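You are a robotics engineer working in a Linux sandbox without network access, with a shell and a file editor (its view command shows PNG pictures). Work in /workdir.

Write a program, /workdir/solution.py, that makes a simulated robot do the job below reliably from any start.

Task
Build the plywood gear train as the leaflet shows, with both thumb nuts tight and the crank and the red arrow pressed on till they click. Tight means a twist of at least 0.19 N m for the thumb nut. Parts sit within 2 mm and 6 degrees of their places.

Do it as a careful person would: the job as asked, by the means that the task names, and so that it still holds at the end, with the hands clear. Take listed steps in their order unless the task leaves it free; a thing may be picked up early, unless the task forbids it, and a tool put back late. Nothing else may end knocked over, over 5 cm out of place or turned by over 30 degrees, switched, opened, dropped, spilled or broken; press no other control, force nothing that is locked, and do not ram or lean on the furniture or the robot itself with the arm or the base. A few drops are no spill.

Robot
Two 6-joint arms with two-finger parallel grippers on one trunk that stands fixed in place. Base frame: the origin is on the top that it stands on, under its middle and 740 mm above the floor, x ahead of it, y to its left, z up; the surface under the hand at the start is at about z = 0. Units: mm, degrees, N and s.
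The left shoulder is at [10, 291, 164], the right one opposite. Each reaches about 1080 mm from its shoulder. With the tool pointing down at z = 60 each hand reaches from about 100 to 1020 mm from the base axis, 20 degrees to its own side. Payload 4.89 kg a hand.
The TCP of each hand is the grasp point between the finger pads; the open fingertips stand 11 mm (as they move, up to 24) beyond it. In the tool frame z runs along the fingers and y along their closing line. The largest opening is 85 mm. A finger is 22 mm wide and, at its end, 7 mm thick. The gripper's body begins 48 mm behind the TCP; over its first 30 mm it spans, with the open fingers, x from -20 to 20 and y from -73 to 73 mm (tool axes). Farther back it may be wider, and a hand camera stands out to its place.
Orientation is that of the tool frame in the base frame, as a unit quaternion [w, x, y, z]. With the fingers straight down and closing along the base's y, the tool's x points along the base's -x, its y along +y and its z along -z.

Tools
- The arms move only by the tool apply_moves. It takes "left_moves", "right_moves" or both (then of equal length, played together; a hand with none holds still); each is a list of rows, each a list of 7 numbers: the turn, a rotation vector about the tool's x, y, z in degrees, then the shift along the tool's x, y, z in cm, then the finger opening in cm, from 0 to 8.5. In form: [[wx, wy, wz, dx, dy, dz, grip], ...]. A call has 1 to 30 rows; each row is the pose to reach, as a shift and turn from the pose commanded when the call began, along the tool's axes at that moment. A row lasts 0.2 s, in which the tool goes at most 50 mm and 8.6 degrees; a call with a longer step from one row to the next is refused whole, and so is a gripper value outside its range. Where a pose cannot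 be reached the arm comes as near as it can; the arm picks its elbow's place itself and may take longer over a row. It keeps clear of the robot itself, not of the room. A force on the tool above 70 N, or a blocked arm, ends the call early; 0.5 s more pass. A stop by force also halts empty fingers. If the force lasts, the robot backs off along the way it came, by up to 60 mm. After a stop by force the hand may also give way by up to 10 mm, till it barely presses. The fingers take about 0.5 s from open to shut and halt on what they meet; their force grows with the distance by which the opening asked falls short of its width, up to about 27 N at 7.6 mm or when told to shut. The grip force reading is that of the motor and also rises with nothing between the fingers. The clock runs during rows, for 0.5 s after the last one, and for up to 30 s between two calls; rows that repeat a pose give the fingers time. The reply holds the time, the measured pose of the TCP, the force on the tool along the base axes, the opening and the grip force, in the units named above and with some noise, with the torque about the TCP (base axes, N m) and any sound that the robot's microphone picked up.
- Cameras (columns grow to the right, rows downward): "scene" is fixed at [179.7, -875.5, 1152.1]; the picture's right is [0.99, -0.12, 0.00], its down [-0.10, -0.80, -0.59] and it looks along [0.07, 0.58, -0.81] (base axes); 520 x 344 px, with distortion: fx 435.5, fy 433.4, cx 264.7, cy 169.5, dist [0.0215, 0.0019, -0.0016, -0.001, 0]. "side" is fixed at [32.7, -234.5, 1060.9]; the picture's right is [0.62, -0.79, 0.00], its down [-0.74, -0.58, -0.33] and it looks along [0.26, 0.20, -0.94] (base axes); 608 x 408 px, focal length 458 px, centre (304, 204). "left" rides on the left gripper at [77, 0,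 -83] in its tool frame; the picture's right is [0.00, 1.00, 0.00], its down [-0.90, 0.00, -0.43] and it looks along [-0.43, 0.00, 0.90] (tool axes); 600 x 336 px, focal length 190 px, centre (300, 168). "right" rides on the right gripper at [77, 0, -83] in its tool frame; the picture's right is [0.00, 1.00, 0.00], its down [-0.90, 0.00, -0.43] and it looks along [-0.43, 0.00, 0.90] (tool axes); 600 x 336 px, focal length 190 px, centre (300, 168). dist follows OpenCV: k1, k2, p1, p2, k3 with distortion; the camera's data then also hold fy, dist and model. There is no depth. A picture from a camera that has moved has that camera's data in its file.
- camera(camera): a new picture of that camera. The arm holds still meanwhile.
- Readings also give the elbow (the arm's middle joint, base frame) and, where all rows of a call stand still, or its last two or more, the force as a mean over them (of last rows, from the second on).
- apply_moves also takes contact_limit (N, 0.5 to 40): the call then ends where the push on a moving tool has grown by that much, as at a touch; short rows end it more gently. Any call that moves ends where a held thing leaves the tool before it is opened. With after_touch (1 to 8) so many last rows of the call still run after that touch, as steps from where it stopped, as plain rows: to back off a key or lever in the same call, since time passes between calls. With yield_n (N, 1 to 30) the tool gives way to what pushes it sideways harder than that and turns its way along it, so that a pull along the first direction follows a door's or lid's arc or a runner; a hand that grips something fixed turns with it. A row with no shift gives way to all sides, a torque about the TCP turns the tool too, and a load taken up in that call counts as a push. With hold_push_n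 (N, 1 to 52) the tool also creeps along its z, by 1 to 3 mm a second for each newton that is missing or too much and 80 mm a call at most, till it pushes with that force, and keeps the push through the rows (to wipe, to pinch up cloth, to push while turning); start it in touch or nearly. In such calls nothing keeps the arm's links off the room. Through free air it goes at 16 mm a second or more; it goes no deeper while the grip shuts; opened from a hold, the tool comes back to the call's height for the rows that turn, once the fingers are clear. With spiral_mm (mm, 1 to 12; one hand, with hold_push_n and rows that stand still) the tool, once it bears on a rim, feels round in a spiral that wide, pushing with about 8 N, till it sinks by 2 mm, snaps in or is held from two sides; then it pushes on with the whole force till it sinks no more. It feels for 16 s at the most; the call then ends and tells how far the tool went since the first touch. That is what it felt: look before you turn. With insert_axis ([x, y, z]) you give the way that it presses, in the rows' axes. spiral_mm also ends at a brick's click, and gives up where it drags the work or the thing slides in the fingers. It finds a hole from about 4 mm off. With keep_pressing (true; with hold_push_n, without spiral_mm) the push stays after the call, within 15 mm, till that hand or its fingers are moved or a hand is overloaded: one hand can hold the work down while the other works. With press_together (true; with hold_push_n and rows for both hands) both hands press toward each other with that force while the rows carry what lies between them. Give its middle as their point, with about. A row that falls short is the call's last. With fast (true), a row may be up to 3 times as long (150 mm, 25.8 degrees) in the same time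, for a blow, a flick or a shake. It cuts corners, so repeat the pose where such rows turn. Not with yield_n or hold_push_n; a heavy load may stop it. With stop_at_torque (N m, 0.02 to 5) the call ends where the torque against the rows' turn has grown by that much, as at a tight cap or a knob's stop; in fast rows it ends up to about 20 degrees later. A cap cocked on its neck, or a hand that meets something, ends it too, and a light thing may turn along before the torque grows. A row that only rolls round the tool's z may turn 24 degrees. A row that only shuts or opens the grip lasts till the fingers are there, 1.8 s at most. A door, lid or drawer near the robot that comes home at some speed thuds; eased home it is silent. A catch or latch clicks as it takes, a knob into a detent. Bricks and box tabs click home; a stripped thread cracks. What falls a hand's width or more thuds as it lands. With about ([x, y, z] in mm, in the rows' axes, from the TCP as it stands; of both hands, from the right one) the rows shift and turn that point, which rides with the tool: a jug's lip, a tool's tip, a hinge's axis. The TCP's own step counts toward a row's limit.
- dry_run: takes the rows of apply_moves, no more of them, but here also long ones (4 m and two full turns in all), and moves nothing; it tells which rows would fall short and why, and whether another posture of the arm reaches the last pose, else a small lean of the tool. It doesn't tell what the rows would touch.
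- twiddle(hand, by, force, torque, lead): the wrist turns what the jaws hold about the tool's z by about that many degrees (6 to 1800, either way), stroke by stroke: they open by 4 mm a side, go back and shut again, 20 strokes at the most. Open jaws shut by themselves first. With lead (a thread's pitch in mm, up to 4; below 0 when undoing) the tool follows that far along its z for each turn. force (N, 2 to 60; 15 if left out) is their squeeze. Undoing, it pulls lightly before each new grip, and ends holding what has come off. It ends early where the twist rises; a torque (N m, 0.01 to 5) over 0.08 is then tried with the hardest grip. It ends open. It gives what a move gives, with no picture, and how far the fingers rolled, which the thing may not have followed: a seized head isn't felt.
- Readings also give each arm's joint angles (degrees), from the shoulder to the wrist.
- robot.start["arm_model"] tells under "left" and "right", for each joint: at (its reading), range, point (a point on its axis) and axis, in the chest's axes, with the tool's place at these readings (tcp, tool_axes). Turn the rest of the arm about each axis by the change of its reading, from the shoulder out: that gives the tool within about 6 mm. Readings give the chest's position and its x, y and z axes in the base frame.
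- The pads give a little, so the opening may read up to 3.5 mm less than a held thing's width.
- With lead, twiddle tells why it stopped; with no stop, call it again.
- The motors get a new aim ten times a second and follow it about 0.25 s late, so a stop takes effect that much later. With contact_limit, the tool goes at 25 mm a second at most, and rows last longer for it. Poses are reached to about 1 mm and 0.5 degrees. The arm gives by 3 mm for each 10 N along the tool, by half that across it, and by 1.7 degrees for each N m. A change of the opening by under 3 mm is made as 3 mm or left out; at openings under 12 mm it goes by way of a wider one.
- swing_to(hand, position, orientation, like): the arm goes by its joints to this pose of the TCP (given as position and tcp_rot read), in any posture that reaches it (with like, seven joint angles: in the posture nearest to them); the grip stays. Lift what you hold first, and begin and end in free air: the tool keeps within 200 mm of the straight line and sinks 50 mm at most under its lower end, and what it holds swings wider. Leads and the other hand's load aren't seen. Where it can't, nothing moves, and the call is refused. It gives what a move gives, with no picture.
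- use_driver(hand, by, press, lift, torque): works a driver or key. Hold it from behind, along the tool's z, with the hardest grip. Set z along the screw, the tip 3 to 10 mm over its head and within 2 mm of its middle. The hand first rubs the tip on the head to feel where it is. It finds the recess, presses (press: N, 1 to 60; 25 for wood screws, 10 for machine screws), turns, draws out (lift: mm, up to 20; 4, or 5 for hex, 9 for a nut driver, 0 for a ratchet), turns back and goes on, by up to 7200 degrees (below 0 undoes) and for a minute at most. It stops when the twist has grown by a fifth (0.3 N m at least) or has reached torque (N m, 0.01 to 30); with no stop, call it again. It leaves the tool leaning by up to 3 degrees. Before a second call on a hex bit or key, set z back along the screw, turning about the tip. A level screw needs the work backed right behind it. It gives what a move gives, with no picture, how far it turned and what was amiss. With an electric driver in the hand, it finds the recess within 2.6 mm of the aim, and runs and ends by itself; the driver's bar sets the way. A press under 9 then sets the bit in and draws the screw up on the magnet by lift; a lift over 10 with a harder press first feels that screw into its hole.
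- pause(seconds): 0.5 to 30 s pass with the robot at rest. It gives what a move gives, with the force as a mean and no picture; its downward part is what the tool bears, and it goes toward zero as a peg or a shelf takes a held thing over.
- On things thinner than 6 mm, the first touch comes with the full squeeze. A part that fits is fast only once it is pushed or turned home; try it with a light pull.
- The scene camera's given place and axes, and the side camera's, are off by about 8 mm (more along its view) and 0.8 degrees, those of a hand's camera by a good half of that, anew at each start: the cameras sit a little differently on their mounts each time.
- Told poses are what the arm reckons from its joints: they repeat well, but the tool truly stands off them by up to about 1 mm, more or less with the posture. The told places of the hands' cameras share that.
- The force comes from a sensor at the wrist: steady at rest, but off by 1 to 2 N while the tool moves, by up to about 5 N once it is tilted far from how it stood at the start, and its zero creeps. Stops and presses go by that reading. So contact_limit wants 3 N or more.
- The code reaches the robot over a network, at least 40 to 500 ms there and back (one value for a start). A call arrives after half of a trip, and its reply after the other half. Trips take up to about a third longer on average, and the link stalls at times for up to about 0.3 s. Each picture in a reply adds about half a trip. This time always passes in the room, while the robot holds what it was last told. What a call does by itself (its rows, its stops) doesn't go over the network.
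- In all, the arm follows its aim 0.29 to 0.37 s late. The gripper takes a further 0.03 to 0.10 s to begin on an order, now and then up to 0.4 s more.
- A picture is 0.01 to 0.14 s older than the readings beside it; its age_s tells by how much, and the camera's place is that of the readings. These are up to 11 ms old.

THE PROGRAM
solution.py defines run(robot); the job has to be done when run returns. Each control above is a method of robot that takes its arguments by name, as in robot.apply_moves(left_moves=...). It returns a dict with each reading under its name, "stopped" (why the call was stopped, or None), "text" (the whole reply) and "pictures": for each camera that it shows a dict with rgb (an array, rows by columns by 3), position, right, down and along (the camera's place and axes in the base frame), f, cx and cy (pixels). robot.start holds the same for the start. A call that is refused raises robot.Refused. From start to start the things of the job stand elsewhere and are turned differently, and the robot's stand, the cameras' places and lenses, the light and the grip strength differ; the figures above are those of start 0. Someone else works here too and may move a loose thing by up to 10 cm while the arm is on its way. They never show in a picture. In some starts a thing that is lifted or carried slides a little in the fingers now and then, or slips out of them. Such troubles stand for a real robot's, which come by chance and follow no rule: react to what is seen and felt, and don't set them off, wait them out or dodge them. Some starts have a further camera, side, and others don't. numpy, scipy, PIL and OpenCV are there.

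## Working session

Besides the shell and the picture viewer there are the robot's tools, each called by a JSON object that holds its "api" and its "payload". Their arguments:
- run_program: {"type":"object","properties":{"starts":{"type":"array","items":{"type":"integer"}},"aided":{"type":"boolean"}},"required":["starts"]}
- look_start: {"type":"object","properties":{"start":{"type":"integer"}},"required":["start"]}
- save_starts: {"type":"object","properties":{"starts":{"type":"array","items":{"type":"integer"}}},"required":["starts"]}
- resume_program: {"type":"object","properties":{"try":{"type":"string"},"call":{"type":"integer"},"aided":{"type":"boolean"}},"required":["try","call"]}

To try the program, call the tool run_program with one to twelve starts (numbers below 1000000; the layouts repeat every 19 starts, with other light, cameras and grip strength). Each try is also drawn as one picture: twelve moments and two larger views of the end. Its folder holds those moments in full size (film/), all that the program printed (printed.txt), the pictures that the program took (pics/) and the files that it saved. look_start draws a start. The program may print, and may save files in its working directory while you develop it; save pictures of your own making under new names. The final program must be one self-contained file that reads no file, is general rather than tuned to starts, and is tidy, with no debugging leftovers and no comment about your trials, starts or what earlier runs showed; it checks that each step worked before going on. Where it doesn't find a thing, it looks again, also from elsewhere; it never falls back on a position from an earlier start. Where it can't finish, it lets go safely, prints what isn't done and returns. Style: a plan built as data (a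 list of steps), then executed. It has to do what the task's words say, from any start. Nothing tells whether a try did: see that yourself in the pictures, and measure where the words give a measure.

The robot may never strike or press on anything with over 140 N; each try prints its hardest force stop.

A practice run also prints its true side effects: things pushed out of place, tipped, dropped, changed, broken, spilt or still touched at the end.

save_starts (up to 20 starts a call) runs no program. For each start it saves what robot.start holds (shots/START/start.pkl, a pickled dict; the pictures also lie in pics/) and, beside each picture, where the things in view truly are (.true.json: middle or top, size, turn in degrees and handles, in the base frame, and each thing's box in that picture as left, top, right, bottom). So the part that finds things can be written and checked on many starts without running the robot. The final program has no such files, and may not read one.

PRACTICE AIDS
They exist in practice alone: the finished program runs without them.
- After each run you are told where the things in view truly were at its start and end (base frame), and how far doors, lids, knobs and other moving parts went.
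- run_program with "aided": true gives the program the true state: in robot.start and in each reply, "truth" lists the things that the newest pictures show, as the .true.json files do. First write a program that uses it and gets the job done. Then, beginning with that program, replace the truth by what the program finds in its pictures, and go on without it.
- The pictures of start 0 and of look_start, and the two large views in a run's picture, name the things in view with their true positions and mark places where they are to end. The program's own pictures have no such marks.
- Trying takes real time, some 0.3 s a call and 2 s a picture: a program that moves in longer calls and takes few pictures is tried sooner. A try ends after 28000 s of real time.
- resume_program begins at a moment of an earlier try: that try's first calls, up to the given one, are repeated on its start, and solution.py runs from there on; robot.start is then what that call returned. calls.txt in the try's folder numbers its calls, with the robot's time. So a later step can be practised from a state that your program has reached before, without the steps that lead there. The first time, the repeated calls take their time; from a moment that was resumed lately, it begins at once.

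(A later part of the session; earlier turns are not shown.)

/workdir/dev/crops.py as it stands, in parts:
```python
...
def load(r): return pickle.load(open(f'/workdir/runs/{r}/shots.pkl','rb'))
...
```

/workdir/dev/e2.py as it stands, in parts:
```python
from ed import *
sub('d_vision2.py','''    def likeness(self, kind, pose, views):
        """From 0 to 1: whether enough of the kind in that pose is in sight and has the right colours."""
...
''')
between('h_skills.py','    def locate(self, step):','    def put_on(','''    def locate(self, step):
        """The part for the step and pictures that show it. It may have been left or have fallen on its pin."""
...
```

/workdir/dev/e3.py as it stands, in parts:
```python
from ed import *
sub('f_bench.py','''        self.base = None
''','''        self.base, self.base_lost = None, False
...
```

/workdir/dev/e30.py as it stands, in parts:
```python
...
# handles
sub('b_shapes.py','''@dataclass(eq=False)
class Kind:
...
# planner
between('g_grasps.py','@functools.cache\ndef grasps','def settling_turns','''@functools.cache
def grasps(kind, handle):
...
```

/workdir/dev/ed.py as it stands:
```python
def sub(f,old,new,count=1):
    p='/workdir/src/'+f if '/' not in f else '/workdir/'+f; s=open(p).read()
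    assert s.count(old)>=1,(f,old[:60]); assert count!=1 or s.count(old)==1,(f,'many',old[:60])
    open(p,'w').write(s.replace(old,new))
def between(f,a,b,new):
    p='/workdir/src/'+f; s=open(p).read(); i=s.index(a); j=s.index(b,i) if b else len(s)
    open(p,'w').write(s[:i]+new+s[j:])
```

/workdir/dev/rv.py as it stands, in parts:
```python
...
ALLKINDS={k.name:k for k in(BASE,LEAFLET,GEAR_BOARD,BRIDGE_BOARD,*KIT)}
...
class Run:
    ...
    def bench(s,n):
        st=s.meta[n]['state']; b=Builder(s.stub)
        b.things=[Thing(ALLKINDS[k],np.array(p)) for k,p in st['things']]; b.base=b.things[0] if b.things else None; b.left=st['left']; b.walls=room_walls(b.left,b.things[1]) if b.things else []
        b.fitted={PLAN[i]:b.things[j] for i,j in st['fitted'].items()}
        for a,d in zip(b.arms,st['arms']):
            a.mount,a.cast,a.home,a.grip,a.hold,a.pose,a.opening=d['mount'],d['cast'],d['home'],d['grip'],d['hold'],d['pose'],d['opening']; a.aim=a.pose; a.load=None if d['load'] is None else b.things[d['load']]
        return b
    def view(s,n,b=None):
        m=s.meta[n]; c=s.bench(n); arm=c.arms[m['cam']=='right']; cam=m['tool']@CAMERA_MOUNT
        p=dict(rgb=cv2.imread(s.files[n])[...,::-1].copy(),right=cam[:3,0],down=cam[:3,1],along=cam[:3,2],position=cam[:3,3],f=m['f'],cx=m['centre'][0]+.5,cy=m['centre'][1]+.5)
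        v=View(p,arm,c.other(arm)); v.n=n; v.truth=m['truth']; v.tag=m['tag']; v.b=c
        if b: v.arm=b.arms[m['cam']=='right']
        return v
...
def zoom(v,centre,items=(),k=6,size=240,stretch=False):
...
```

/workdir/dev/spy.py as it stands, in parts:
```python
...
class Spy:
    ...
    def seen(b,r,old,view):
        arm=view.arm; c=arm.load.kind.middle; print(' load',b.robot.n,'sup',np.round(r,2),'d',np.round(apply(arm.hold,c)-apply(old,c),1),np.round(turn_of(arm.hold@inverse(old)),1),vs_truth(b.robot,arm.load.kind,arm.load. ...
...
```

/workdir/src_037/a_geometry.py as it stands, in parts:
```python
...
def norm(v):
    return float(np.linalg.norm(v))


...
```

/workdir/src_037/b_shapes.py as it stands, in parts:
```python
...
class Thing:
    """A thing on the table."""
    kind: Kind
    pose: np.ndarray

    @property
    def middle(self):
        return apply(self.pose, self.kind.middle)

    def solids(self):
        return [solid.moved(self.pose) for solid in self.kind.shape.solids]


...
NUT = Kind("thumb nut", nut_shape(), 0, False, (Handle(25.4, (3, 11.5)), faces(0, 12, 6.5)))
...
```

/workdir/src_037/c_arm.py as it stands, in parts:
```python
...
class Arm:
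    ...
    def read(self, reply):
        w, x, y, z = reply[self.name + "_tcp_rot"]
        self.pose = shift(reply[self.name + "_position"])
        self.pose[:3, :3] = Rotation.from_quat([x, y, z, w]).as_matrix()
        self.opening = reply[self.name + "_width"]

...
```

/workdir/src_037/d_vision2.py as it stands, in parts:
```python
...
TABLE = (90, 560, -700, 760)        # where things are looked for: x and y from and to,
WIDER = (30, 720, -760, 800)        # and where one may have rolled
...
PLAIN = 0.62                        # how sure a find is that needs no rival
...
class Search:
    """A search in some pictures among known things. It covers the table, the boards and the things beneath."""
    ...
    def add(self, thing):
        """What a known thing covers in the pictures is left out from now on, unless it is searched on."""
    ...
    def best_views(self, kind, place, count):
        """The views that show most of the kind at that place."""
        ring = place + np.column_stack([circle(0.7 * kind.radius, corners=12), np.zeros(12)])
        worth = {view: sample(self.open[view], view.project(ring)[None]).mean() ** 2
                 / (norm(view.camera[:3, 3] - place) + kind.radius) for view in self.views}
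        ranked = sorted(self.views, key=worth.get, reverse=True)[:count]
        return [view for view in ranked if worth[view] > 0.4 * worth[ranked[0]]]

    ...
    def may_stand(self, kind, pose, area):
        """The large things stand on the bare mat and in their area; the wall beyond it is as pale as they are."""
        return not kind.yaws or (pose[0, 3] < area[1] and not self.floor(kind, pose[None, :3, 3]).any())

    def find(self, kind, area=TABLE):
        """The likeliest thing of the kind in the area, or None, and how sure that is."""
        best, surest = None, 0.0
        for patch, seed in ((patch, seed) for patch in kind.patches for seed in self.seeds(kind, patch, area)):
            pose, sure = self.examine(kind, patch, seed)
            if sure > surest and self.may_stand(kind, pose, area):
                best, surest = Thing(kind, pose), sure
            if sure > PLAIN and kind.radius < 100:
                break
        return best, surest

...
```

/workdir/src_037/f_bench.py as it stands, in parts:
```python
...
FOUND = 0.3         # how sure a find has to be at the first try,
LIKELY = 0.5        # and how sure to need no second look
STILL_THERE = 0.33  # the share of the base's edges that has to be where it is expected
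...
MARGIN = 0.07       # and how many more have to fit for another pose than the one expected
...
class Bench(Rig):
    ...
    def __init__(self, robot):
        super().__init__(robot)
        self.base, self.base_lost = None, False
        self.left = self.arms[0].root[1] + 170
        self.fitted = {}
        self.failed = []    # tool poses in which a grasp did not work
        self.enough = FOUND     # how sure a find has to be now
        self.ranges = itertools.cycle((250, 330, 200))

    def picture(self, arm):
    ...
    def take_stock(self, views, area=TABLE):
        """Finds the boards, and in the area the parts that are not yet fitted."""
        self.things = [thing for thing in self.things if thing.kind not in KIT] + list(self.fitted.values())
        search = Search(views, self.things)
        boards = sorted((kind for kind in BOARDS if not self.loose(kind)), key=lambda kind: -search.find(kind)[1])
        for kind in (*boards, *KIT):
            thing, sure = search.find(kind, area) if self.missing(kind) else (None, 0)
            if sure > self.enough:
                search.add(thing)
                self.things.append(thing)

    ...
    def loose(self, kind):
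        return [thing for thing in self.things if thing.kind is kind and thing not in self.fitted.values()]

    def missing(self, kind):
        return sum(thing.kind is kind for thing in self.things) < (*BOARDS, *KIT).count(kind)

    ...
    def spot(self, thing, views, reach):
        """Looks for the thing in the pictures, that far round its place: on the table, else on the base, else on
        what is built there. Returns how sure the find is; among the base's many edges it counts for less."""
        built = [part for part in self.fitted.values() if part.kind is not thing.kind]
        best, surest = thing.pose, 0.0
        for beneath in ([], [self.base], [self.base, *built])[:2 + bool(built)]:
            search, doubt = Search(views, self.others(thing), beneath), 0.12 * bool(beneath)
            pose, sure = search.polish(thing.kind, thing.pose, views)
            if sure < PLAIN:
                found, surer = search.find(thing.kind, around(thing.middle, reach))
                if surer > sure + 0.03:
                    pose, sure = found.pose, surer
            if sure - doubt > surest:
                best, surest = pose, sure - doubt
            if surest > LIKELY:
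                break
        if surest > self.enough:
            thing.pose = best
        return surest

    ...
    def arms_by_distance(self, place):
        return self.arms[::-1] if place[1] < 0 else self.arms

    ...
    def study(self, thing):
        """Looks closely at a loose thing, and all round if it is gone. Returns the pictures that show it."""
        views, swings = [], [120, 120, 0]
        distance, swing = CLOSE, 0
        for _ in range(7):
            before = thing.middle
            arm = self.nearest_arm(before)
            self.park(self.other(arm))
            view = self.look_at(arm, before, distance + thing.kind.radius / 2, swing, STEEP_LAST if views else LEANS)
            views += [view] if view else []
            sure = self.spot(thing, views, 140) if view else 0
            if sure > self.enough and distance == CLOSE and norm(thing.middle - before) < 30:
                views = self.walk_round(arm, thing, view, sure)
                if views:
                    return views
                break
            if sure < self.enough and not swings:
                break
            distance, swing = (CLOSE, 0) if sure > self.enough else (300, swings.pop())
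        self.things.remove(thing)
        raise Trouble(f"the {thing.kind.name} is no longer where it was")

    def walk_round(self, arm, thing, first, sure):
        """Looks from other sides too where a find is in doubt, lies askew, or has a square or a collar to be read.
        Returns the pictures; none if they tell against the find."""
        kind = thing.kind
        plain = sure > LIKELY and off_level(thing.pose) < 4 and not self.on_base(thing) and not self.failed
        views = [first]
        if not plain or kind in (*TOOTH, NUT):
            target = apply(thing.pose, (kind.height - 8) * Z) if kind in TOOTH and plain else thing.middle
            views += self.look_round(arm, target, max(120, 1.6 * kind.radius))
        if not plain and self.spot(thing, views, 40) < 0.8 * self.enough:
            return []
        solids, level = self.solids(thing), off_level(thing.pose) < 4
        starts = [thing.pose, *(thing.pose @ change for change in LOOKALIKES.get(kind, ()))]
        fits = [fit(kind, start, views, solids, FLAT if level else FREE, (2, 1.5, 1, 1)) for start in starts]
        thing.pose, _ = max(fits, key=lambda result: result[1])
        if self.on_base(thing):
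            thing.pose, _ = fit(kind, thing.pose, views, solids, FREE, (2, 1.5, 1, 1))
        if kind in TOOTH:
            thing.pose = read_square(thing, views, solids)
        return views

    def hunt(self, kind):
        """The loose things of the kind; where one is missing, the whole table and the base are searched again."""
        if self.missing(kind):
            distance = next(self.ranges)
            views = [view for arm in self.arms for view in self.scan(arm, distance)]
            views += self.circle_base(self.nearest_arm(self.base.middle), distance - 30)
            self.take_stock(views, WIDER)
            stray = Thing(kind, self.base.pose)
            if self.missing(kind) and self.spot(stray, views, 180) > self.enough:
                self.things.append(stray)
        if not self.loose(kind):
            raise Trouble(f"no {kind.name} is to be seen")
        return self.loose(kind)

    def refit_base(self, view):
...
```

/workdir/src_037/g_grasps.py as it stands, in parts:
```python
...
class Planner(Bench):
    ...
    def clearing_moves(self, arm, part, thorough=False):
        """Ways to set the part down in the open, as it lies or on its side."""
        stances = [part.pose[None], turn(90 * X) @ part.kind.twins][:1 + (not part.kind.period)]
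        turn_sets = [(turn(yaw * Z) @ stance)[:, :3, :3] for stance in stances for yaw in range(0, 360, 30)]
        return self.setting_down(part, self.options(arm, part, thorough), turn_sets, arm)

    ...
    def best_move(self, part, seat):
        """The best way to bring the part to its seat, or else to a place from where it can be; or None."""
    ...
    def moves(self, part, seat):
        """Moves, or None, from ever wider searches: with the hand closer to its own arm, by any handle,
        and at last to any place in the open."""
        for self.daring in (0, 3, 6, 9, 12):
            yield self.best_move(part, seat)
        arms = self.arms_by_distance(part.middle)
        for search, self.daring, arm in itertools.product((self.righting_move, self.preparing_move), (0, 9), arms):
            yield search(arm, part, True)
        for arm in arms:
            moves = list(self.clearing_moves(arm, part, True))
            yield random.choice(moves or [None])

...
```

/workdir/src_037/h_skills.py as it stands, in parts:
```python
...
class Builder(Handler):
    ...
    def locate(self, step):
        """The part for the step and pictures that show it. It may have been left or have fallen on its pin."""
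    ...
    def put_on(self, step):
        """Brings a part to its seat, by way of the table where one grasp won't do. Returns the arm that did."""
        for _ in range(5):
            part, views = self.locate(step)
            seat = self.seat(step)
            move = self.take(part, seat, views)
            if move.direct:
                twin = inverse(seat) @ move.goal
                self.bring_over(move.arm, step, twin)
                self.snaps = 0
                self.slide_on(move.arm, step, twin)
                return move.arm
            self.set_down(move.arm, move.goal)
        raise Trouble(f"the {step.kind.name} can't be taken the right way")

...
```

```bash
cd /workdir; export OMP_NUM_THREADS=1 OPENBLAS_NUM_THREADS=1; cat > /tmp/c3.py <<'EOF'
exec(open('/workdir/dev/rv.py').read())
A=[r for f in sorted(glob.glob('/tmp/cands/*.pkl')) for r in pickle.load(open(f,'rb'))]
F=sorted([r for r in A if r['err']>40 and r['sure']>0.3],key=lambda r:-r['sure']); seen=set(); ims=[]
for r in F:
    key=(r['run'],r['kind'],tuple(np.round(r['c']/30)))
    if key in seen: continue
    seen.add(key); print(r['run'],r['kind'],r['mode'],r['c'].round(),'%.2f agree %.2f ring %.2f'%(r['sure'],r['agree'],r['ring']))
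    if len(ims)<12 and (r['kind']=='thumb nut' or r['c'][0]<600 or len(ims)<1):
        R=Run(r['run']); n0=R.d['states'][0]['call']; b=R.bench(min(n for n in R.meta if n>n0)); views=[R.view(n,b) for n in R.meta if n<=n0]
        k=ALLKINDS[r['kind']]; vs=Search(views,b.things).best_views(k,r['c'],3); print('    shown',len(vs))
        ims.append(np.vstack([zoom(v,r['c'],[(k,r['pose'])],3,150) for v in (vs*3)[:3]]))
cv2.imwrite('/workdir/v/n1.png',np.hstack(ims))
EOF
python /tmp/c3.py
```

```text
038_start266 tall spacer 1 [ 658. -272.   12.] 0.60 agree 0.67 ring 0.10
    shown 1
037_start247 tall spacer 1 [ 659. -273.   12.] 0.59 agree 0.76 ring 0.16
038_start265 thumb nut 1 [ 382. -207.   21.] 0.58 agree 0.46 ring 0.15
    shown 3
037_start255 tall spacer 1 [653. 191.  10.] 0.55 agree 0.62 ring 0.10
037_start244 tall spacer 1 [683. 300.  10.] 0.52 agree 0.62 ring 0.03
038_start258 tall spacer 1 [ 601. -117.   13.] 0.52 agree 0.96 ring 0.25
037_start241 tall spacer 1 [661. -61.  10.] 0.48 agree 0.75 ring 0.09
038_start267 tall spacer 1 [ 676. -154.   10.] 0.44 agree 0.88 ring 0.15
037_start247 pillar sleeve 1 [ 642. -276.   19.] 0.44 agree 0.40 ring 0.07
037_start255 thumb nut 0 [ 333. -202.   21.] 0.43 agree 0.42 ring 0.15
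    shown 3
038_start269 tall spacer 0 [ 545. -181.   12.] 0.43 agree 0.69 ring 0.26
    shown 1
038_start267 tall spacer 1 [ 576. -154.   11.] 0.42 agree 0.83 ring 0.24
    shown 1
037_start244 tall spacer 1 [ 686. -107.   11.] 0.41 agree 0.86 ring 0.21
037_start257 tall spacer 1 [676. -97.  11.] 0.41 agree 0.89 ring 0.17
038_start258 tall spacer 1 [601. 288.  10.] 0.41 agree 0.67 ring 0.07
037_start251 tall spacer 1 [649. -11.  10.] 0.41 agree 0.72 ring 0.11
037_start257 tall spacer 1 [642. 306.  11.] 0.41 agree 0.54 ring 0.07
037_start241 pillar sleeve 1 [ 436. -709.   11.] 0.40 agree 0.47 ring 0.13
    shown 2
038_start264 tall spacer 1 [ 651. -230.   13.] 0.38 agree 0.69 ring 0.13
038_start259 tall spacer 0 [372. 370.  27.] 0.38 agree 0.76 ring 0.15
    shown 1
038_start268 tall spacer 1 [ 636. -203.   11.] 0.36 agree 0.88 ring 0.27
038_start265 pillar sleeve 0 [385. 247.  34.] 0.36 agree 0.69 ring 0.24
    shown 3
038_start265 tall spacer 1 [139. 596.  13.] 0.36 agree 0.95 ring 0.37
    shown 2
037_start240 tall spacer 0 [372. 370.  27.] 0.36 agree 0.69 ring 0.15
    shown 1
038_start265 tall spacer 1 [688. 164.  10.] 0.35 agree 0.50 ring 0.08
037_start256 tall spacer 1 [ 682. -184.   13.] 0.35 agree 0.45 ring 0.07
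038_start266 pillar sleeve 1 [404. 156.  29.] 0.34 agree 0.82 ring 0.12
    shown 3
037_start256 tall spacer 1 [680. 222.  11.] 0.34 agree 0.68 ring 0.18
038_start267 tall spacer 1 [678. 252.  10.] 0.34 agree 0.56 ring 0.10
037_start251 pillar sleeve 1 [ 433. -688.   11.] 0.34 agree 0.52 ring 0.16
    shown 1
038_start269 tall spacer 1 [665. 228.  11.] 0.34 agree 0.66 ring 0.17
037_start257 pillar sleeve 1 [332. 217.  28.] 0.34 agree 0.57 ring 0.14
038_start269 tall spacer 1 [ 670. -178.   13.] 0.34 agree 0.73 ring 0.14
038_start266 tall spacer 1 [253. 123.  26.] 0.33 agree 0.75 ring 0.19
038_start262 tall spacer 1 [690. 324.  11.] 0.33 agree 0.58 ring 0.07
038_start260 tall spacer 1 [ 398. -306.   27.] 0.33 agree 0.74 ring 0.18
037_start255 tall spacer 1 [ 646. -214.   10.] 0.33 agree 0.68 ring 0.11
038_start269 pillar sleeve 1 [ 701. -171.   18.] 0.32 agree 0.62 ring 0.26
037_start255 pillar sleeve 1 [ 394. -338.   27.] 0.32 agree 0.93 ring 0.17
037_start254 tall spacer 1 [ 638. -248.   13.] 0.32 agree 0.61 ring 0.11
038_start265 short spacer 0 [ 91. 493.  11.] 0.32 agree 0.45 ring 0.34
037_start243 tall spacer 1 [689. 326.  11.] 0.32 agree 0.57 ring 0.15
038_start261 tall spacer 1 [ 670. -301.   11.] 0.32 agree 0.77 ring 0.27
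037_start242 tall spacer 1 [ 670. -300.   11.] 0.31 agree 0.62 ring 0.17
038_start265 pillar sleeve 1 [ 391. -439.   26.] 0.31 agree 0.88 ring 0.11
038_start268 tall spacer 1 [ 585. -203.   12.] 0.31 agree 0.88 ring 0.29
037_start242 tall spacer 1 [678. 108.  11.] 0.31 agree 0.66 ring 0.21
037_start247 tall spacer 1 [645. 134.  11.] 0.31 agree 0.71 ring 0.20
037_start247 tall spacer 1 [253. 122.  27.] 0.31 agree 0.71 ring 0.16
037_start256 tall spacer 0 [ 398. -126.   24.] 0.31 agree 0.76 ring 0.15
038_start259 pillar sleeve 1 [379. 205.  26.] 0.30 agree 0.74 ring 0.24
038_start259 tall spacer 1 [661. 173.  10.] 0.30 agree 0.70 ring 0.12
037_start240 pillar sleeve 1 [375. 189.  32.] 0.30 agree 0.78 ring 0.32
037_start249 tall spacer 1 [641. 205.  11.] 0.30 agree 0.63 ring 0.12
037_start257 tall spacer 1 [258. 220.  25.] 0.30 agree 0.80 ring 0.25
```

View /workdir/v/n1.png

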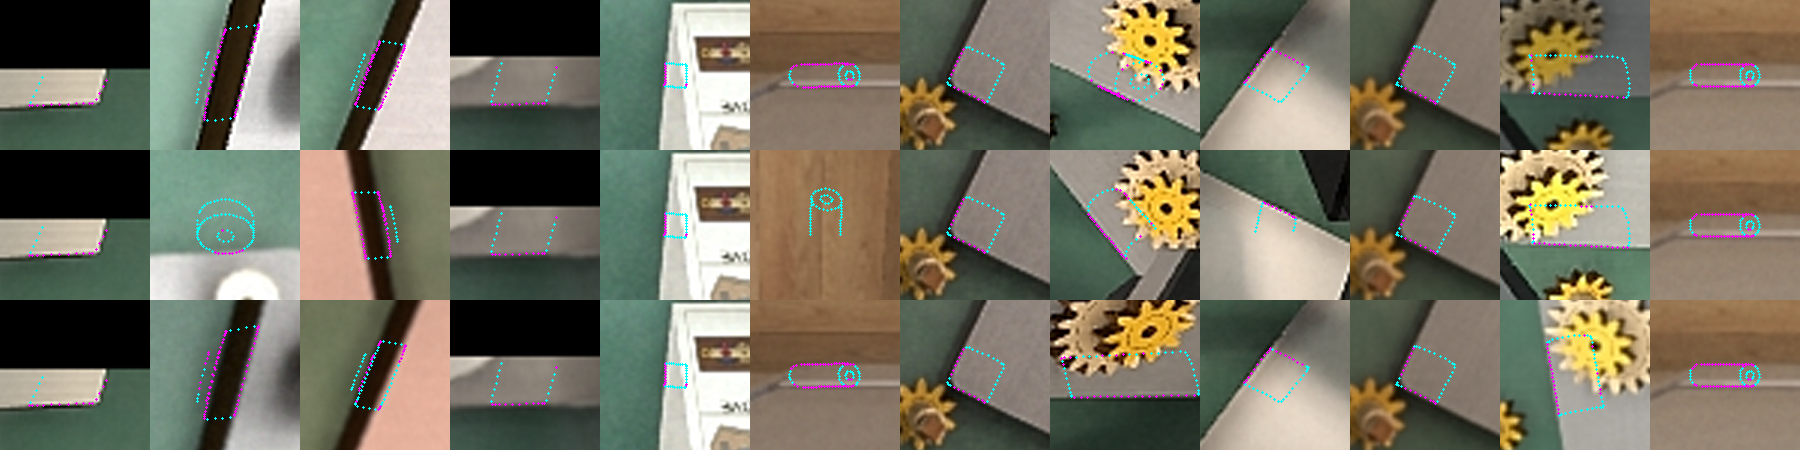

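```bash
cd /workdir; export OMP_NUM_THREADS=1 OPENBLAS_NUM_THREADS=1; cat > /tmp/e1.py <<'EOF'
exec(open('/workdir/dev/ed.py').read())
sub('d_vision2.py','''    def find(self, kind, area=TABLE):
        """The likeliest thing of the kind in the area, or None, and how sure that is."""
        best, surest = None, 0.0
''','''    def find(self, kind, area=TABLE, doubted=()):
        """The likeliest thing of the kind in the area, or None, and how sure that is.
        It is less likely at a doubted place."""
        best, surest, likeliest = None, 0.0, 0.0
''')
sub('d_vision2.py','''            if sure > surest and self.may_stand(kind, pose, area):
                best, surest = Thing(kind, pose), sure
            if sure > PLAIN and kind.radius < 100:
''','''            likely = sure * 0.6 ** sum(norm(seed - place) < 35 for place in doubted)
            if likely > likeliest and self.may_stand(kind, pose, area):
                best, surest, likeliest = Thing(kind, pose), sure, likely
            if likely > PLAIN and kind.radius < 100:
''')
sub('f_bench.py','''        self.enough = FOUND     # how sure a find has to be now
''','''        self.enough = FOUND     # how sure a find has to be now
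        self.doubted = collections.defaultdict(list)    # for each kind, places where a close look did not find it
''')
sub('f_bench.py','search.find(kind, area) if self.missing(kind)','search.find(kind, area, self.doubted[kind]) if self.missing(kind)')
sub('f_bench.py','''                if surer > sure + 0.03:
''','''                if found and surer > sure + 0.03 + norm(found.middle - thing.middle) / 1500:
''')
sub('f_bench.py','''        views, swings = [], [120, 120, 0]
''','''        views, swings, expected = [], [120, 120, 0], thing.middle
''')
sub('f_bench.py','''        self.things.remove(thing)
''','''        self.things.remove(thing)
        self.doubted[thing.kind].append(expected)
''')
sub('f_bench.py','''        thing.pose, _ = max(fits, key=lambda result: result[1])
        if self.on_base''','''        thing.pose, _ = max(fits, key=lambda result: result[1])
        thing.unclear = kind is NUT and level and abs(fits[0][1] - fits[1][1]) < 1.5 * MARGIN
        if self.on_base''')
sub('b_shapes.py','''    kind: Kind
    pose: np.ndarray

    @property''','''    kind: Kind
    pose: np.ndarray
    unclear: bool = False       # the pictures leave in doubt which way up it lies

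    @property''')
sub('g_grasps.py','''        and at last to any place in the open."""
        for self.daring in (0, 3, 6, 9, 12):
            yield self.best_move(part, seat)
        arms = self.arms_by_distance(part.middle)
''','''        and at last to any place in the open. An unclear part goes there first, to be seen better."""
        arms, self.daring = self.arms_by_distance(part.middle), 0
        if part.unclear:
            yield next(self.clearing_moves(arms[0], part), None)
        for self.daring in (0, 3, 6, 9, 12):
            yield self.best_move(part, seat)
''')
sub('h_skills.py','''        for _ in range(5):
            part, views = self.locate(step)
''','''        for count in range(6):
            part, views = self.locate(step)
            part.unclear &= count == 0
''')
EOF
python /tmp/e1.py; ls dev; head -30 dev/p2.py; cat dev/x_drop.py
```

```text
build.py
c1.py
c2.py
c3.py
c4.py
c5.py
c6.py
c7.py
c8.py
c9.py
cands.py
colours.pkl
crops.py
d1.py
data.py
e1.py
e2.py
e3.py
e30.py
e4.py
e40.py
e41.py
e42.py
e5.py
e6.py
e7.py
ed.py
ex_base.py
f1.py
fake.py
g1.py
k1.py
k2.py
k3.py
k4.py
l1.py
l2.py
leaf.py
log.sh
m1.py
m2.py
m3.py
m4.py
mk.py
mounts.pkl
n1.py
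p1.py
p2.py
poses.pkl
q1.py
q10.py
q2.py
q3.py
q4.py
q5.py
q6.py
q7.py
q8.py
q9.py
r1.py
rv.py
s1.py
s2.py
s3.py
s4.py
shape0.py
spy.py
t1.py
t2.py
t3.py
t4.py
t5.py
truths.py
u1.py
u10.py
u11.py
u12.py
u13.py
u14.py
u15.py
u16.py
u17.py
u18.py
u2.py
u3.py
u4.py
u5.py
u6.py
u7.py
u8.py
u9.py
up.py
v1.py
v2.py
v3.py
v4.py
w1.py
x1.py
x2.py
x3.py
x4.py
x5.py
x6.py
x7.py
x8.py
x8b.py
x9.py
x_drop.py
x_dry.py
x_dry2.py
x_fault.py
x_over.py
x_torque.py
x_turn.py
exec(open('/workdir/dev/p1.py').read().split("if __name__")[0])
LOG=[]
for name in('preparing_move',):
    def w(name=name,old=getattr(Planner,name)):
        def f(self,arm,part,*a,**k):
            t=time.time(); r=old(self,arm,part,*a,**k); LOG.append('%s(%s d%d %s %.0fs)'%(name[:5],part.kind.name[:8],self.daring,bool(r),time.time()-t)); return r
        return f
    setattr(Planner,name,w())
def two(n):
    LOG.clear(); t=one(n); return t+' '+' '.join(LOG)
if __name__=='__main__':
    with mp.Pool(2) as P:
        for t in P.imap(two,[int(a) for a in sys.argv[1:]] or range(19)): print(t,flush=True)
# development only: lets go of the load over the base on purpose, to practise the recovery
BASES={0:[287,-39],1:[308,38],2:[231,34],3:[312,42],4:[327,146],5:[274,168],6:[275,-51],7:[292,3],8:[330,-49],9:[314,50],10:[295,71],11:[268,55],12:[321,-31],13:[320,95],14:[281,-86],15:[311,139],16:[324,62],17:[322,-9],18:[287,-57]}
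DROPS_AT={4:{1:25,3:0,7:20,11:15},10:{2:15,6:0,9:20,12:0},16:{0:0,4:30,10:0,12:25},18:{3:30,5:15,9:0,11:0}}
_bring=Builder.bring_over
def bring_over(self,arm,step,twin):
    c=[t for t in self.robot.start['truth'] if 'base' in t['name']][0]['centre'][:2]
    todo=DROPS_AT.get(min(BASES,key=lambda n:norm(np.subtract(BASES[n],c))),{}); i=PLAN.index(step)
    if i in todo:
        off=todo.pop(i); a=np.random.default_rng(i+int(self.robot.clock)).uniform(0,360)
        if off: self.go(arm,shift(off*toward(a))@self.over(arm,step,twin,HOVER))
        else: _bring(self,arm,step,twin)
        print('DROP',step,off,'at',self.robot.n)
        part,arm.load=arm.load,None
        self.set_grip(arm,arm.span+12); self.set_grip(arm,0); arm.load=part
        self.call('pause',seconds=.5)
    _bring(self,arm,step,twin)
Builder.bring_over=bring_over
def layout_of(b):
    c=[t for t in b.robot.start['truth'] if 'base' in t['name']][0]['centre'][:2]
    return min(BASES,key=lambda n:norm(np.subtract(BASES[n],c)))
SHIFTS={2:{('bring_over',0):(50,40,8),('bring_over',5):(-30,60,-5)},9:{('bring_over',3):(-20,-90,10),('bring_over',8):(15,10,3),('read_shaft',None):(40,-40,0)},
        12:{('screw_down',9):(-50,30,4),('bring_over',6):(8,-5,0)},13:{('press_home',11):(30,-50,-4),('bring_over',1):(-70,-60,-15)}}
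def shifting(name):
    old=getattr(Builder,name)
    def new(self,*a):
        step=next((x for x in a if isinstance(x,Step)),None); key=(name,step and PLAN.index(step))
        todo=SHIFTS.get(layout_of(self),{})
        if key in todo:
            x,y,w=todo.pop(key); print('SHIFT',key,x,y,w,'at',self.robot.n)
            self.move_base(shift(x,y,0)@about(self.base.pose[:3,3],w*Z)@self.base.pose)
        return old(self,*a)
    setattr(Builder,name,new)
    for s in PLAN:
        if s.fasten is old: s.fasten=new
for name in('bring_over','read_shaft','screw_down','press_home'): shifting(name)
_straighten=Builder.straighten; ONCE={2:{12:15},7:{11:-12}}
def straighten(self,arm,step,twin):
    off=ONCE.get(layout_of(self),{}).pop(PLAN.index(step),0)
    if off: print('ASKEW',off)
    _straighten(self,arm,step,twin@turn(off*Z))
Builder.straighten=straighten
```

```bash
cd /workdir; ls -lt dev/*.py | head -24; cat dev/p1.py; for f in dev/q10.py dev/u18.py dev/u17.py; do echo "--- $f"; head -40 $f; done; cat src/c_arm.py | sed -n 1,175p
```

```text
-rw-r--r-- 1 agent agent  2363 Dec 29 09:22 dev/cands.py
-rw-r--r-- 1 agent agent   371 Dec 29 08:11 dev/x_turn.py
-rw-r--r-- 1 agent agent  1150 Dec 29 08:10 dev/l2.py
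-rw-r--r-- 1 agent agent  1164 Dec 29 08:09 dev/l1.py
-rw-r--r-- 1 agent agent   294 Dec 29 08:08 dev/x_over.py
-rw-r--r-- 1 agent agent  9565 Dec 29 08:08 dev/spy.py
-rw-r--r-- 1 agent agent   961 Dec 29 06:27 dev/x8b.py
-rw-r--r-- 1 agent agent  1737 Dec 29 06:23 dev/x9.py
-rw-r--r-- 1 agent agent   964 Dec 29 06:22 dev/x8.py
-rw-r--r-- 1 agent agent    92 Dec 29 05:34 dev/x_fault.py
-rw-r--r-- 1 agent agent   865 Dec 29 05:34 dev/x7.py
-rw-r--r-- 1 agent agent  2497 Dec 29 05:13 dev/x_drop.py
-rw-r--r-- 1 agent agent   417 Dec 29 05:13 dev/x6.py
-rw-r--r-- 1 agent agent  1541 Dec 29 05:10 dev/x5.py
-rw-r--r-- 1 agent agent  1211 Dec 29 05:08 dev/x4.py
-rw-r--r-- 1 agent agent  1969 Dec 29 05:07 dev/x3.py
-rw-r--r-- 1 agent agent  1159 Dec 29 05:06 dev/x2.py
-rw-r--r-- 1 agent agent   366 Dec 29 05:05 dev/x1.py
-rw-r--r-- 1 agent agent   610 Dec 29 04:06 dev/p2.py
-rw-r--r-- 1 agent agent  2530 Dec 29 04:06 dev/e42.py
-rw-r--r-- 1 agent agent  1011 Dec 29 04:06 dev/e41.py
-rw-r--r-- 1 agent agent  4879 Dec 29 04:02 dev/e40.py
-rw-r--r-- 1 agent agent  3277 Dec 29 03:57 dev/w1.py
-rw-r--r-- 1 agent agent   944 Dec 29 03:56 dev/u18.py
# offline: plans for every part of every layout, from true poses (tilted ones from the vision data)
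exec(open('/workdir/dev/data.py').read()); exec(open('/workdir/dev/fake.py').read())
import multiprocessing as mp
SEATS=[(SHORT_SPACER,AXLES[2],21.8),(TALL_SPACER,AXLES[3],21.8),(PINION,AXLES[0],21.8),(DOUBLE_GEAR,AXLES[1],21.8),(DOUBLE_GEAR,AXLES[2],30.8),(OUTPUT_GEAR,AXLES[3],39.8),(SLEEVE,POSTS[0],20),(SLEEVE,POSTS[1],20),(BRIDGE,0,56),(NUT,POSTS[0],62),(NUT,POSTS[1],62),(CRANK,AXLES[0],79.8),(ARROW,AXLES[3],79.8)]
def guess(t,things):
    k=KINDS[t['name']]; p=true_pose(t)
    if p is not None: return p
    S=Search([],things); R=np.array([(turn(t['yaw']*Z)@turn(t['tilt']*toward(a)))[:3,:3] for a in range(0,360,10)])
    R=np.array([(turn(y*Z)@turn(t['tilt']*X))[:3,:3] for y in range(0,360,5)])
    P=S.resting(k,R,k.middle,np.array(t['centre'][:2]))
    return P[np.argmin(P[:,2,3])]
def world(n):
    f=Fake(n); J=Planner(f); T=truth(n)
    if n in{s%19 for s in RUNS}: T=load([s for s in RUNS if s%19==n][0])[2]
    for t in sorted(T,key=lambda t:-t['size'][0]): J.things.append(Thing(KINDS[t['name']],guess(t,J.things)))
    J.base=J.loose(BASE)[0]; J.turn_cradle()
    J.left=[t for t in T if 'leaflet' in t['name']][0]['centre'][1]+690
    J.walls=room_walls(J.left,J.loose(LEAFLET)[0]); J.arms[0].home[1,3]=min(J.arms[0].home[1,3],J.left-210)
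    for a in J.arms: a.pose=a.home.copy()
    return J
def describe(part,m):
    return '%s l%.0f/%.0f w%.2f%s'%(m.arm.name[0],lean_of(part.pose@m.grasp),lean_of(m.goal@m.grasp),m.worth,'' if m.opening>m.width+10 else ' narrow')
def one(n):
    J=world(n); out='%d: '%n; t0=time.time()
    for i,(k,x,z) in enumerate(SEATS):
        seat=J.base.pose@shift(x,0,z); L=J.loose(k)
        if not L: out+=k.name+' MISSING; '; continue
        part=L[0]; arm=J.nearest_arm(part.middle); txt=''
        for j in range(4):
            try: m=J.choose_move(part,seat); d=m.direct
            except Trouble: txt+='STUCK R%.0f t%.0f'%(norm((part.middle-arm.root)[:2]),tilt_of(part.pose)); break
            if d:
                if txt or lean_of(part.pose@m.grasp)>15 or m.worth<1.3 or m.arm is not arm: txt+=describe(part,m)
                break
            txt+='via(%s t%.0f) '%(describe(part,m),tilt_of(m.goal)); g=m.goal
            up=Z*np.sign(g[2,2]) if k.reversible else Z
            part.pose=g if between(g[:3,2],up)>70 else Search([],J.others(part)).resting(k,(turn(aligning(g[:3,2],up))@g)[None,:3,:3],k.middle,apply(g,k.middle)[:2])[0]
        if txt: out+=k.name[:8]+' '+txt+'; '
        part.pose=seat; J.fitted[i]=part
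    return out+'%.0fs'%(time.time()-t0)
if __name__=='__main__':
    for k in set(s[0] for s in SEATS): print(k.name,[len(grasps(k,h)[0]) for h in k.handles],end='; ')
    print()
    with mp.Pool(2) as P:
        for t in P.imap(one,[int(a) for a in sys.argv[1:]] or range(19)): print(t,flush=True)
--- dev/q10.py
exec(open('/workdir/dev/rv.py').read())
ims=[]
for name in('014_start39','014_start54','014_start56'):
    r=Run(name); ns=[n for n,m in r.meta.items() if 'survey' in m['tag']]; b=r.bench([n for n in r.meta if n>ns[-1]][0]); L=b.things[1].pose
    for n in ns[:2]:
        v=r.view(n,b); im=v.rgb[...,::-1].copy()
        for d,z,c in((200,0,(0,0,255)),(250,0,(0,255,255)),(300,0,(255,0,0))):
            for u in v.project(np.array([(L[0,3]+d,y,z) for y in range(-700,700,25)],float)): cv2.circle(im,tuple(u.round().astype(int).tolist()),1,c,-1)
        ims.append(im)
    print(name,L[:2,3],yaw_of(L),b.left)
cv2.imwrite('v/q1.png',sheet(ims,2,900,504))
--- dev/u18.py
exec(open('/workdir/dev/rv.py').read())
np.set_printoptions(precision=2,suppress=True)
R=Run('030_start145'); b=R.bench(686); nut=min(b.loose(NUT),key=lambda t:norm(t.middle-(211,-426,12))); ims=[]
board=b.loose(BRIDGE_BOARD)[0].solids()[0].moved(shift(0,0,-3))
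for ns in([673],[676,679,682],[519,525,534],[642,648,657]):
    vs=[R.view(n,b) for n in ns]; S=Search(vs,b.others(nut))
    for extra in([],[board]):
        S.solids=S.solids+extra
        pose,sure=S.examine(NUT,NUT.patches[0],np.array([209,-425,10.]))
        _,sup=fit(NUT,pose,vs,S.solids,LYING,(1,))
        p2,sup2=fit(NUT,pose,vs,S.solids,FREE,(2,1.5,1,1))
        print(ns,len(extra),'sure %.2f sup %.2f score %.2f'%(sure,sup,S.scores(NUT,pose[None],vs)[0]),apply(pose,NUT.middle),tilt_of(pose),'free %.2f'%sup2,apply(p2,NUT.middle),tilt_of(p2))
    ims+=[zoom(v,nut.middle,[(NUT,pose)],k=8,size=300) for v in vs]
cv2.imwrite('/workdir/v/g1.png',sheet(ims[:8],4,300,300))
--- dev/u17.py
exec(open('/workdir/dev/rv.py').read())
np.set_printoptions(precision=2,suppress=True)
for run,n in(('030_start145',679),('030_start145',657),('030_start145',534),('019_start88',None)):
    R=Run(run)
    if n is None: n=[k for k,m in R.meta.items() if 'look_round' in m['tag'] and k>363][1]
    v=R.view(n); b=R.bench(682 if '145' in run else n); nut=min(b.loose(NUT),key=lambda t:norm(t.middle-(211,-426,12)))
    pts=apply(nut.pose,np.column_stack([circle(8,corners=8),np.full(8,12.)])); l,c=v.colours(); u=v.project(pts)[None]
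    print(run,n,'cast',v.arm.cast,'light',sample(l,u)[0].round(),'\n',(sample(c,u)[0]-v.arm.cast).T,sample(v.paint('brass'),u)[0])
R=Run('030_start145')
for lo,hi in((0,90),(375,425),(497,547),(559,609)):
    ns=[n for n in R.meta if lo<=n<=hi]; b=R.bench(682); vs=[R.view(n,b) for n in ns]
    S=Search(vs,[t for t in b.things if t not in b.loose(NUT)])
    print(lo,[(s[:2].round().tolist(),round(S.examine(NUT,NUT.patches[0],s)[1],2)) for s in S.seeds(NUT,NUT.patches[0],TABLE)],'true seed',S.examine(NUT,NUT.patches[0],np.array([211,-426,10.]))[1])


# ----------------------------------------------------------------------------
# The arms: their kinematics and their bulk.
# ----------------------------------------------------------------------------

UPPER_ARM, FOREARM, ARM_OFFSET, WRIST_LINK, TOOL_LENGTH = 425.0, 392.0, 134.0, 100.0, 242.0
CAMERA_MOUNT = frame(Y, (-0.9026, 0, -0.4305), (-0.4305, 0, 0.9026), (77, 0, -83))
OPEN = 85.0
KNUCKLE_SLACK = 7.0     # the balls that cover the hand stand out by this much before its knuckles
CAUTION = 5.0       # kept between a hand and its own arm; it grows where the robot stops a hand short
HAND_BULK = np.array([(0, -69, -50, 35), (0, 69, -50, 35), (0, -44, 2, 34), (0, 44, 2, 34),
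                      (88, 0, -102, 35), (-21, 0, -99, 64)], float)     # as the robot reckons it against itself


def tip_reach(opening):
    """How far the fingertips stand beyond the TCP; they swing on a link as they shut."""
    return math.sqrt(57.5 ** 2 - (opening / 2 - 5.7) ** 2) - 33.35


def pointing_down(position, camera_side, lean=0.0):
    """A tool pose with its camera toward that heading; a positive lean puts the fingers under it."""
    return shift(position) @ turn(camera_side * Z) @ turn((180 - lean) * Y) @ turn(180 * Z)


def finger_solids(opening):
    tip, y = tip_reach(opening), opening / 2
    solids = [box(-20, 20, -40, 40, -110, -48)]
    for s in (-1, 1):
        solids += [box(-11, 11, s * y, s * (y + 9), tip - 44, tip),
                   box(-18, 18, s * (y - 1), s * (y + 32), tip - 90, tip - 40)]
    return solids


def hand_balls(opening):
    """Balls (x, y, z, radius) in the tool's frame that cover the gripper and its camera."""
    tip, y = tip_reach(opening), opening / 2
    balls = [(x, s * (y + out), tip - back, 0) for s in (-1, 1) for x in (-11, -4, 4, 11)
             for back, out in ((0, 0), (0, 7), (6, 0), (9, 8.5), (18, 0), (18, 9), (28, 9))]
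    for s in (-1, 1):
        balls += [(x, s * (y + out), tip - 50, 13) for x in (-8, 8) for out in (8, 24)]
        balls += [(0, s * (y + 20), tip - 72, 25), (0, s * 52, -78, 27), (0, s * 16, -68, 25)]
    balls += [(0, 0, -115, 50), (0, 0, -160, 46), (-42, 0, -104, 34), (80, 0, -101, 30), (55, 0, -122, 22)]
    return np.array(balls, float)


def placed(poses, balls):
    """The balls in each of the poses."""
    centres = balls[:, :3] @ poses[:, :3, :3].transpose(0, 2, 1) + poses[:, None, :3, 3]
    return np.concatenate([centres, np.broadcast_to(balls[:, 3:], centres.shape[:2] + (1,))], 2)


def ball_gaps(a, b):
    """For each pose, the least gap between two sets of balls."""
    apart = np.sqrt(sum((a[:, :, None, k] - b[:, None, :, k]) ** 2 for k in range(3)))
    return (apart - a[:, :, None, 3] - b[:, None, :, 3]).min((1, 2))


def solid_gaps(balls, solids, table=True):
    """For each pose, the least gap between its balls and the table or the solids."""
    gaps = (balls[..., 2] - balls[..., 3]).min(1) if table else np.full(len(balls), np.inf)
    centres, radii = np.ascontiguousarray(balls[..., :3]), balls[..., 3]
    low = np.array([(centres[..., k] - radii).min() for k in range(3)]) - 20
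    high = np.array([(centres[..., k] + radii).max() for k in range(3)]) + 20
    for solid in solids:
        extent = np.abs(solid.pose[:3, :3]) @ solid.half
        if (solid.pose[:3, 3] + extent > low).all() and (solid.pose[:3, 3] - extent < high).all():
            gaps = np.minimum(gaps, (solid.distance(centres) - radii).min(1))
    return gaps


class Arm:
    """One arm. The sums are those of the right arm; the left one is its mirror image."""

    def __init__(self, name, start):
        model = start["arm_model"][name]
        self.name = name
        self.side = 1 if name == "left" else -1
        self.mirror = np.array([1.0, -self.side, 1.0])
        self.root = np.array(model["point"][0]) + start["chest position"]
        self.limits = np.delete(np.array(model["range"]), 2, 0) + (3, -3)
        self.limits[2], self.limits[4] = (20, 158), (52, 128)   # neither stretched nor folded, the wrist near square
        self.home = pointing_down((330, self.root[1] + 80 * self.side, 260), 180 + 20 * self.side)
        self.front = np.array([330.0, 250 * self.side, 0])
        self.mount = CAMERA_MOUNT
        self.cast = np.zeros(2)
        self.load, self.origin = None, None     # the part in the fingers, and the pose that it was taken from
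        self.hold, self.span = np.eye(4), 0.0   # its pose in the tool's frame, and its width across the fingers
        self.caution = CAUTION
        self.read(start)
        self.aim, self.grip = self.pose, min(OPEN, self.opening)

    def read(self, reply):
        w, x, y, z = reply[self.name + "_tcp_rot"]
        self.pose = shift(reply[self.name + "_position"])
        self.pose[:3, :3] = Rotation.from_quat([x, y, z, w]).as_matrix()
        self.opening = reply[self.name + "_width"]

    @property
    def facing(self):
        """The heading of the side of the hand that has the camera."""
        return heading(self.pose[:3, 0])

    def _plane(self, wrists):
        """The arm's swing, and the directions along and across its plane."""
        away = (wrists - self.root) * self.mirror
        far = np.maximum(np.hypot(away[:, 0], away[:, 1]), ARM_OFFSET)
        swing = np.arctan2(away[:, 1], away[:, 0]) - np.arcsin(ARM_OFFSET / far)
        ahead = np.column_stack([np.cos(swing), np.sin(swing), 0 * swing])
        return swing, ahead, np.cross(Z, ahead)

    def wrist_coordinates(self, poses):
        """The wrist's place, its link's slope and its last two joints, for each tool pose."""
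        wrists = poses[:, :3, 3] - TOOL_LENGTH * poses[:, :3, 2]
        _, ahead, across = self._plane(wrists)
        x, z = poses[:, :3, 0] * self.mirror, poses[:, :3, 2] * self.mirror
        link = unit(np.cross(z, across))
        angles = [np.arctan2((link * ahead).sum(1), link[:, 2]), np.arccos((z * across).sum(1).clip(-1, 1)),
                  np.arctan2((np.cross(x, link) * z).sum(1), -(link * x).sum(1))]
        return np.column_stack([wrists, *np.degrees(angles)])

    def poses_at(self, coordinates):
        _, ahead, across = self._plane(coordinates[:, :3])
        slope, bend, roll = np.radians(coordinates[:, 3:]).T[..., None]
        link = ahead * np.sin(slope) + Z * np.cos(slope)
        z = across * np.cos(bend) + np.cross(across, link) * np.sin(bend)
        x = -link * np.cos(roll) - np.cross(z, link) * np.sin(roll)
        x, z = x * self.mirror, z * self.mirror
        poses = np.tile(np.eye(4), (len(x), 1, 1))
        poses[:, :3] = np.stack([x, np.cross(z, x), z, coordinates[:, :3] + TOOL_LENGTH * z], 2)
        return poses

    def posture(self, poses, play=0.0):
        """Whether the joints allow it, given that much play, and balls that cover the links, for each pose."""
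        coordinates = self.wrist_coordinates(poses)
        swing, ahead, across = self._plane(coordinates[:, :3])
        slope = np.radians(coordinates[:, 3:4])
        link = ahead * np.sin(slope) + Z * np.cos(slope)
        wrist = (coordinates[:, :3] - self.root) * self.mirror
        end = wrist - WRIST_LINK * link - ARM_OFFSET * across
        out, up = (end * ahead).sum(1), end[:, 2]
        cosine = (out ** 2 + up ** 2 - UPPER_ARM ** 2 - FOREARM ** 2) / (2 * UPPER_ARM * FOREARM)
        bend = np.arccos(cosine.clip(-1, 1))
        lift = np.arctan2(out, up) - np.arctan2(FOREARM * np.sin(bend), UPPER_ARM + FOREARM * np.cos(bend))
        joints = np.column_stack([np.degrees([swing, lift, bend, lift + bend - slope[:, 0] + np.pi / 2]).T,
                                  coordinates[:, 4:]])
        possible = ((joints >= self.limits[:, 0] - play) & (joints <= self.limits[:, 1] + play)).all(1) & (out > 30)
        possible &= (joints[:, 1] > -49.5) | (np.abs(joints[:, 0] + 60.5) > 24.5)      # the elbow and the mast
        elbow = UPPER_ARM * (ahead * np.sin(lift)[:, None] + Z * np.cos(lift)[:, None])
        z = poses[:, :3, 2] * self.mirror
        balls = [(0 * end - Z * down, radius) for down, radius in ((150, 78), (105, 68), (55, 63), (0, 63))]
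        balls += [(across * y, 63) for y in (50, 100, 150)]
        balls += [(across * 138 + elbow * k, 53) for k in np.linspace(0.14, 1, 8)]
        balls += [(elbow + across * y, 60) for y in (80, 20)]
        balls += [(elbow + (end - elbow) * k + across * 7, 42) for k in np.linspace(0.15, 1, 8)]
        balls += [(end + across * y, 44) for y in (-10, 65, 130)]
        balls += [(wrist - link * 50, 42), (wrist, 46), (wrist - z * 20, 44), (wrist + z * 45, 42)]
        return possible, np.stack([np.column_stack([centre * self.mirror + self.root, np.full(len(end), radius)])
                                   for centre, radius in balls], 1)

    def balls(self, parked=False):
        """The whole arm as it stands, or, with some room to spare, as it does when it is parked."""
        pose = (self.home if parked else self.pose)[None]
        balls = np.concatenate([self.posture(pose)[1], placed(pose, hand_balls(self.opening)[::-1][:27])], 1)
        return balls + (0, 0, 0, 12 * parked)

    def reaches(self, poses, load, other, solids, daring, moving):
        """Which poses the arm can take, clear of itself and the other arm, and with its links clear of the solids.
        A plan takes the other arm to be parked; a move takes it as it stands, and gives the joints some play."""
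        possible, links = self.posture(poses, 1.8 * moving)
        hand = placed(poses, np.vstack([HAND_BULK, load[::5] + (0, 0, 0, 15)]))
        return (possible & (ball_gaps(hand, links[:, :15]) > self.caution - daring)
                & (ball_gaps(links[:, 26:], links[:, :13]) > 30)
                & (ball_gaps(np.concatenate([links[:, 9:], hand], 1), other.balls(not moving)) > 20)
                & (solid_gaps(links[:, 15:], solids) > 15))
```

```bash
cd /workdir; export OMP_NUM_THREADS=1 OPENBLAS_NUM_THREADS=1; cat > /tmp/e2.py <<'EOF'
exec(open('/workdir/dev/ed.py').read())
sub('f_bench.py','''                self.things.append(stray)
''','''                self.things.append(stray)
            if not self.loose(kind):
                self.enough = min(self.enough, FAINT)
                self.take_stock(views, WIDER)
''')
sub('f_bench.py','''LIKELY = 0.5        # and''','''FAINT = 0.2         # how sure where there is no better one on the whole table,
LIKELY = 0.5        # and''')
EOF
python /tmp/e2.py; cat dev/w1.py; ls /tmp/*.txt | head -20; grep -h "neither hand can take" runs/0[23]*/log.txt | sort | uniq -c; grep -l "neither hand can take" runs/0[23]*/log.txt; for r in 029 030 031 032 033 034 035 037 038; do echo $r $(ls -d runs/${r}_* | wc -l) $(cat runs/${r}_*/log.txt | grep -c "^TROUBLE.*slipped") $(cat runs/${r}_*/log.txt | grep -c "^The gear train is built"); done
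```

```text
# closed loop offline: every kind in every resting pose is brought to its seat
exec(open('/workdir/dev/rv.py').read())
import multiprocessing as mp
from scipy.spatial import ConvexHull
np.set_printoptions(precision=0,suppress=True)
def com(kind):
    if kind is CRANK: return np.array([0,-12.5,6.6])
    if kind is ARROW: return np.array([0,-4.2,5.4])
    v=[s.half.prod()*(np.pi/4 if s.round else 1) for s in kind.shape.solids]; return np.average([s.pose[:3,3] for s in kind.shape.solids],0,v)
def settle(kind,R,rng):
    H=kind.hull-com(kind); h=lambda Rs:-(H@Rs.transpose(0,2,1))[...,2].min(1)
    for step in(3,3,1,.3):
        for _ in range(150):
            C=rotations(np.array([step*toward(a) for a in np.arange(0,360,7.5)]))@R; k=h(C).argmin()
            if h(C)[k]>=h(R[None])[0]-1e-4: break
            R=C[k]
    return R
def stances(kind):
    rng=np.random.default_rng(0); out={}
    for R in Rotation.random(60,rng).as_matrix():
        R=settle(kind,R,rng); d=R[2]; t=between(d,Z)
        key=(round((min(t,180-t) if kind.reversible else t)/12),int(np.sign(round(d[0]))) if kind.period==360 else 0,int(np.sign(round(d[1]))) if kind.period==360 else 0)
        out.setdefault(key,[]).append(R)
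    return [(v[0],len(v)) for k,v in sorted(out.items()) if k[0] and len(v)>1]
STEPS=(0,1,2,3,5,6,9,11,12)
def one(job):
    run,i,R,seed=job; rng=np.random.default_rng(seed); r=Run(run); n0=r.d['states'][i]['call']; b=r.bench(min(n for n in r.meta if n>n0)); step=PLAN[i]; kind=step.kind; seat=b.seat(step)
    for a in b.arms: a.pose=a.aim=a.home
    part=min(b.loose(kind),key=lambda t:norm(t.middle-seat[:3,3])); start=part.middle[:2]; S=Search([],b.others(part))
    for _ in range(200):
        p=start+(seat[:2,3]-start)*rng.random()+rng.normal(0,30,2); pose=S.resting(kind,(turn(rng.uniform(0,360)*Z)[:3,:3]@R)[None],kind.middle,p)[0]
        fl=S.floor(kind,apply(pose,kind.hull))
        if np.ptp(fl)==0 and solid_gaps(placed(pose[None],kind.balls),[s for s in b.solids(part) if s.half[0]<100 or s.half[2]>8.5],False)[0]>-0.1: break
    part.pose=pose; txt='%s %s t%.0f at %s: '%(run[9:],kind.name,tilt_of(pose),part.middle); t0=time.time(); ok=False
    for k in range(6):
        try: m=b.choose_move(part,seat)
        except Trouble: txt+='STUCK '; break
        if m.direct: ok=True; break
        low=(apply(m.goal,kind.hull)[:,2]-S.floor(kind,apply(m.goal,kind.hull))).min()
        part.pose=S.resting(kind,settle(kind,m.goal[:3,:3],rng)[None],kind.middle,apply(m.goal,kind.middle)[:2])[0]
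        txt+='(w%.0f l%.0f/%.0f t%.0f h%.0f>%.0f) '%(m.width,lean_of(pose@m.grasp),lean_of(m.goal@m.grasp),tilt_of(m.goal),low,tilt_of(part.pose)); pose=part.pose
        if k>=2 and time.time()-t0>100: break
    return ('ok   ' if ok else 'FAIL ')+txt+'%.0fs'%(time.time()-t0)
if __name__=='__main__':
    jobs=[]; runs=('027_start101','027_start96','027_start111','027_start99'); steps=[int(a) for a in sys.argv[2:]] or STEPS
    for i in steps:
        for R,c in stances(PLAN[i].kind):
            print(PLAN[i].kind.name,'%.0f'%between(R[2],Z),c,end='; ')
            jobs+=[(runs[(k+len(jobs))%4],i,R,k+len(jobs)) for k in range(int(sys.argv[1]))]
    print(flush=True)
    with mp.Pool(2) as P:
        for t in P.imap(one,jobs): print(t,flush=True)
/tmp/a.txt
/tmp/b.txt
/tmp/p2_after.txt
/tmp/p2_after2.txt
/tmp/p2_after3.txt
/tmp/p2_before.txt
/tmp/w1_all.txt
029 1 0 1
030 8 18 7
031 12 7 12
032 1 0 1
033 1 0 1
034 12 1 11
035 12 7 10
037 12 4 12
038 12 2 12
```

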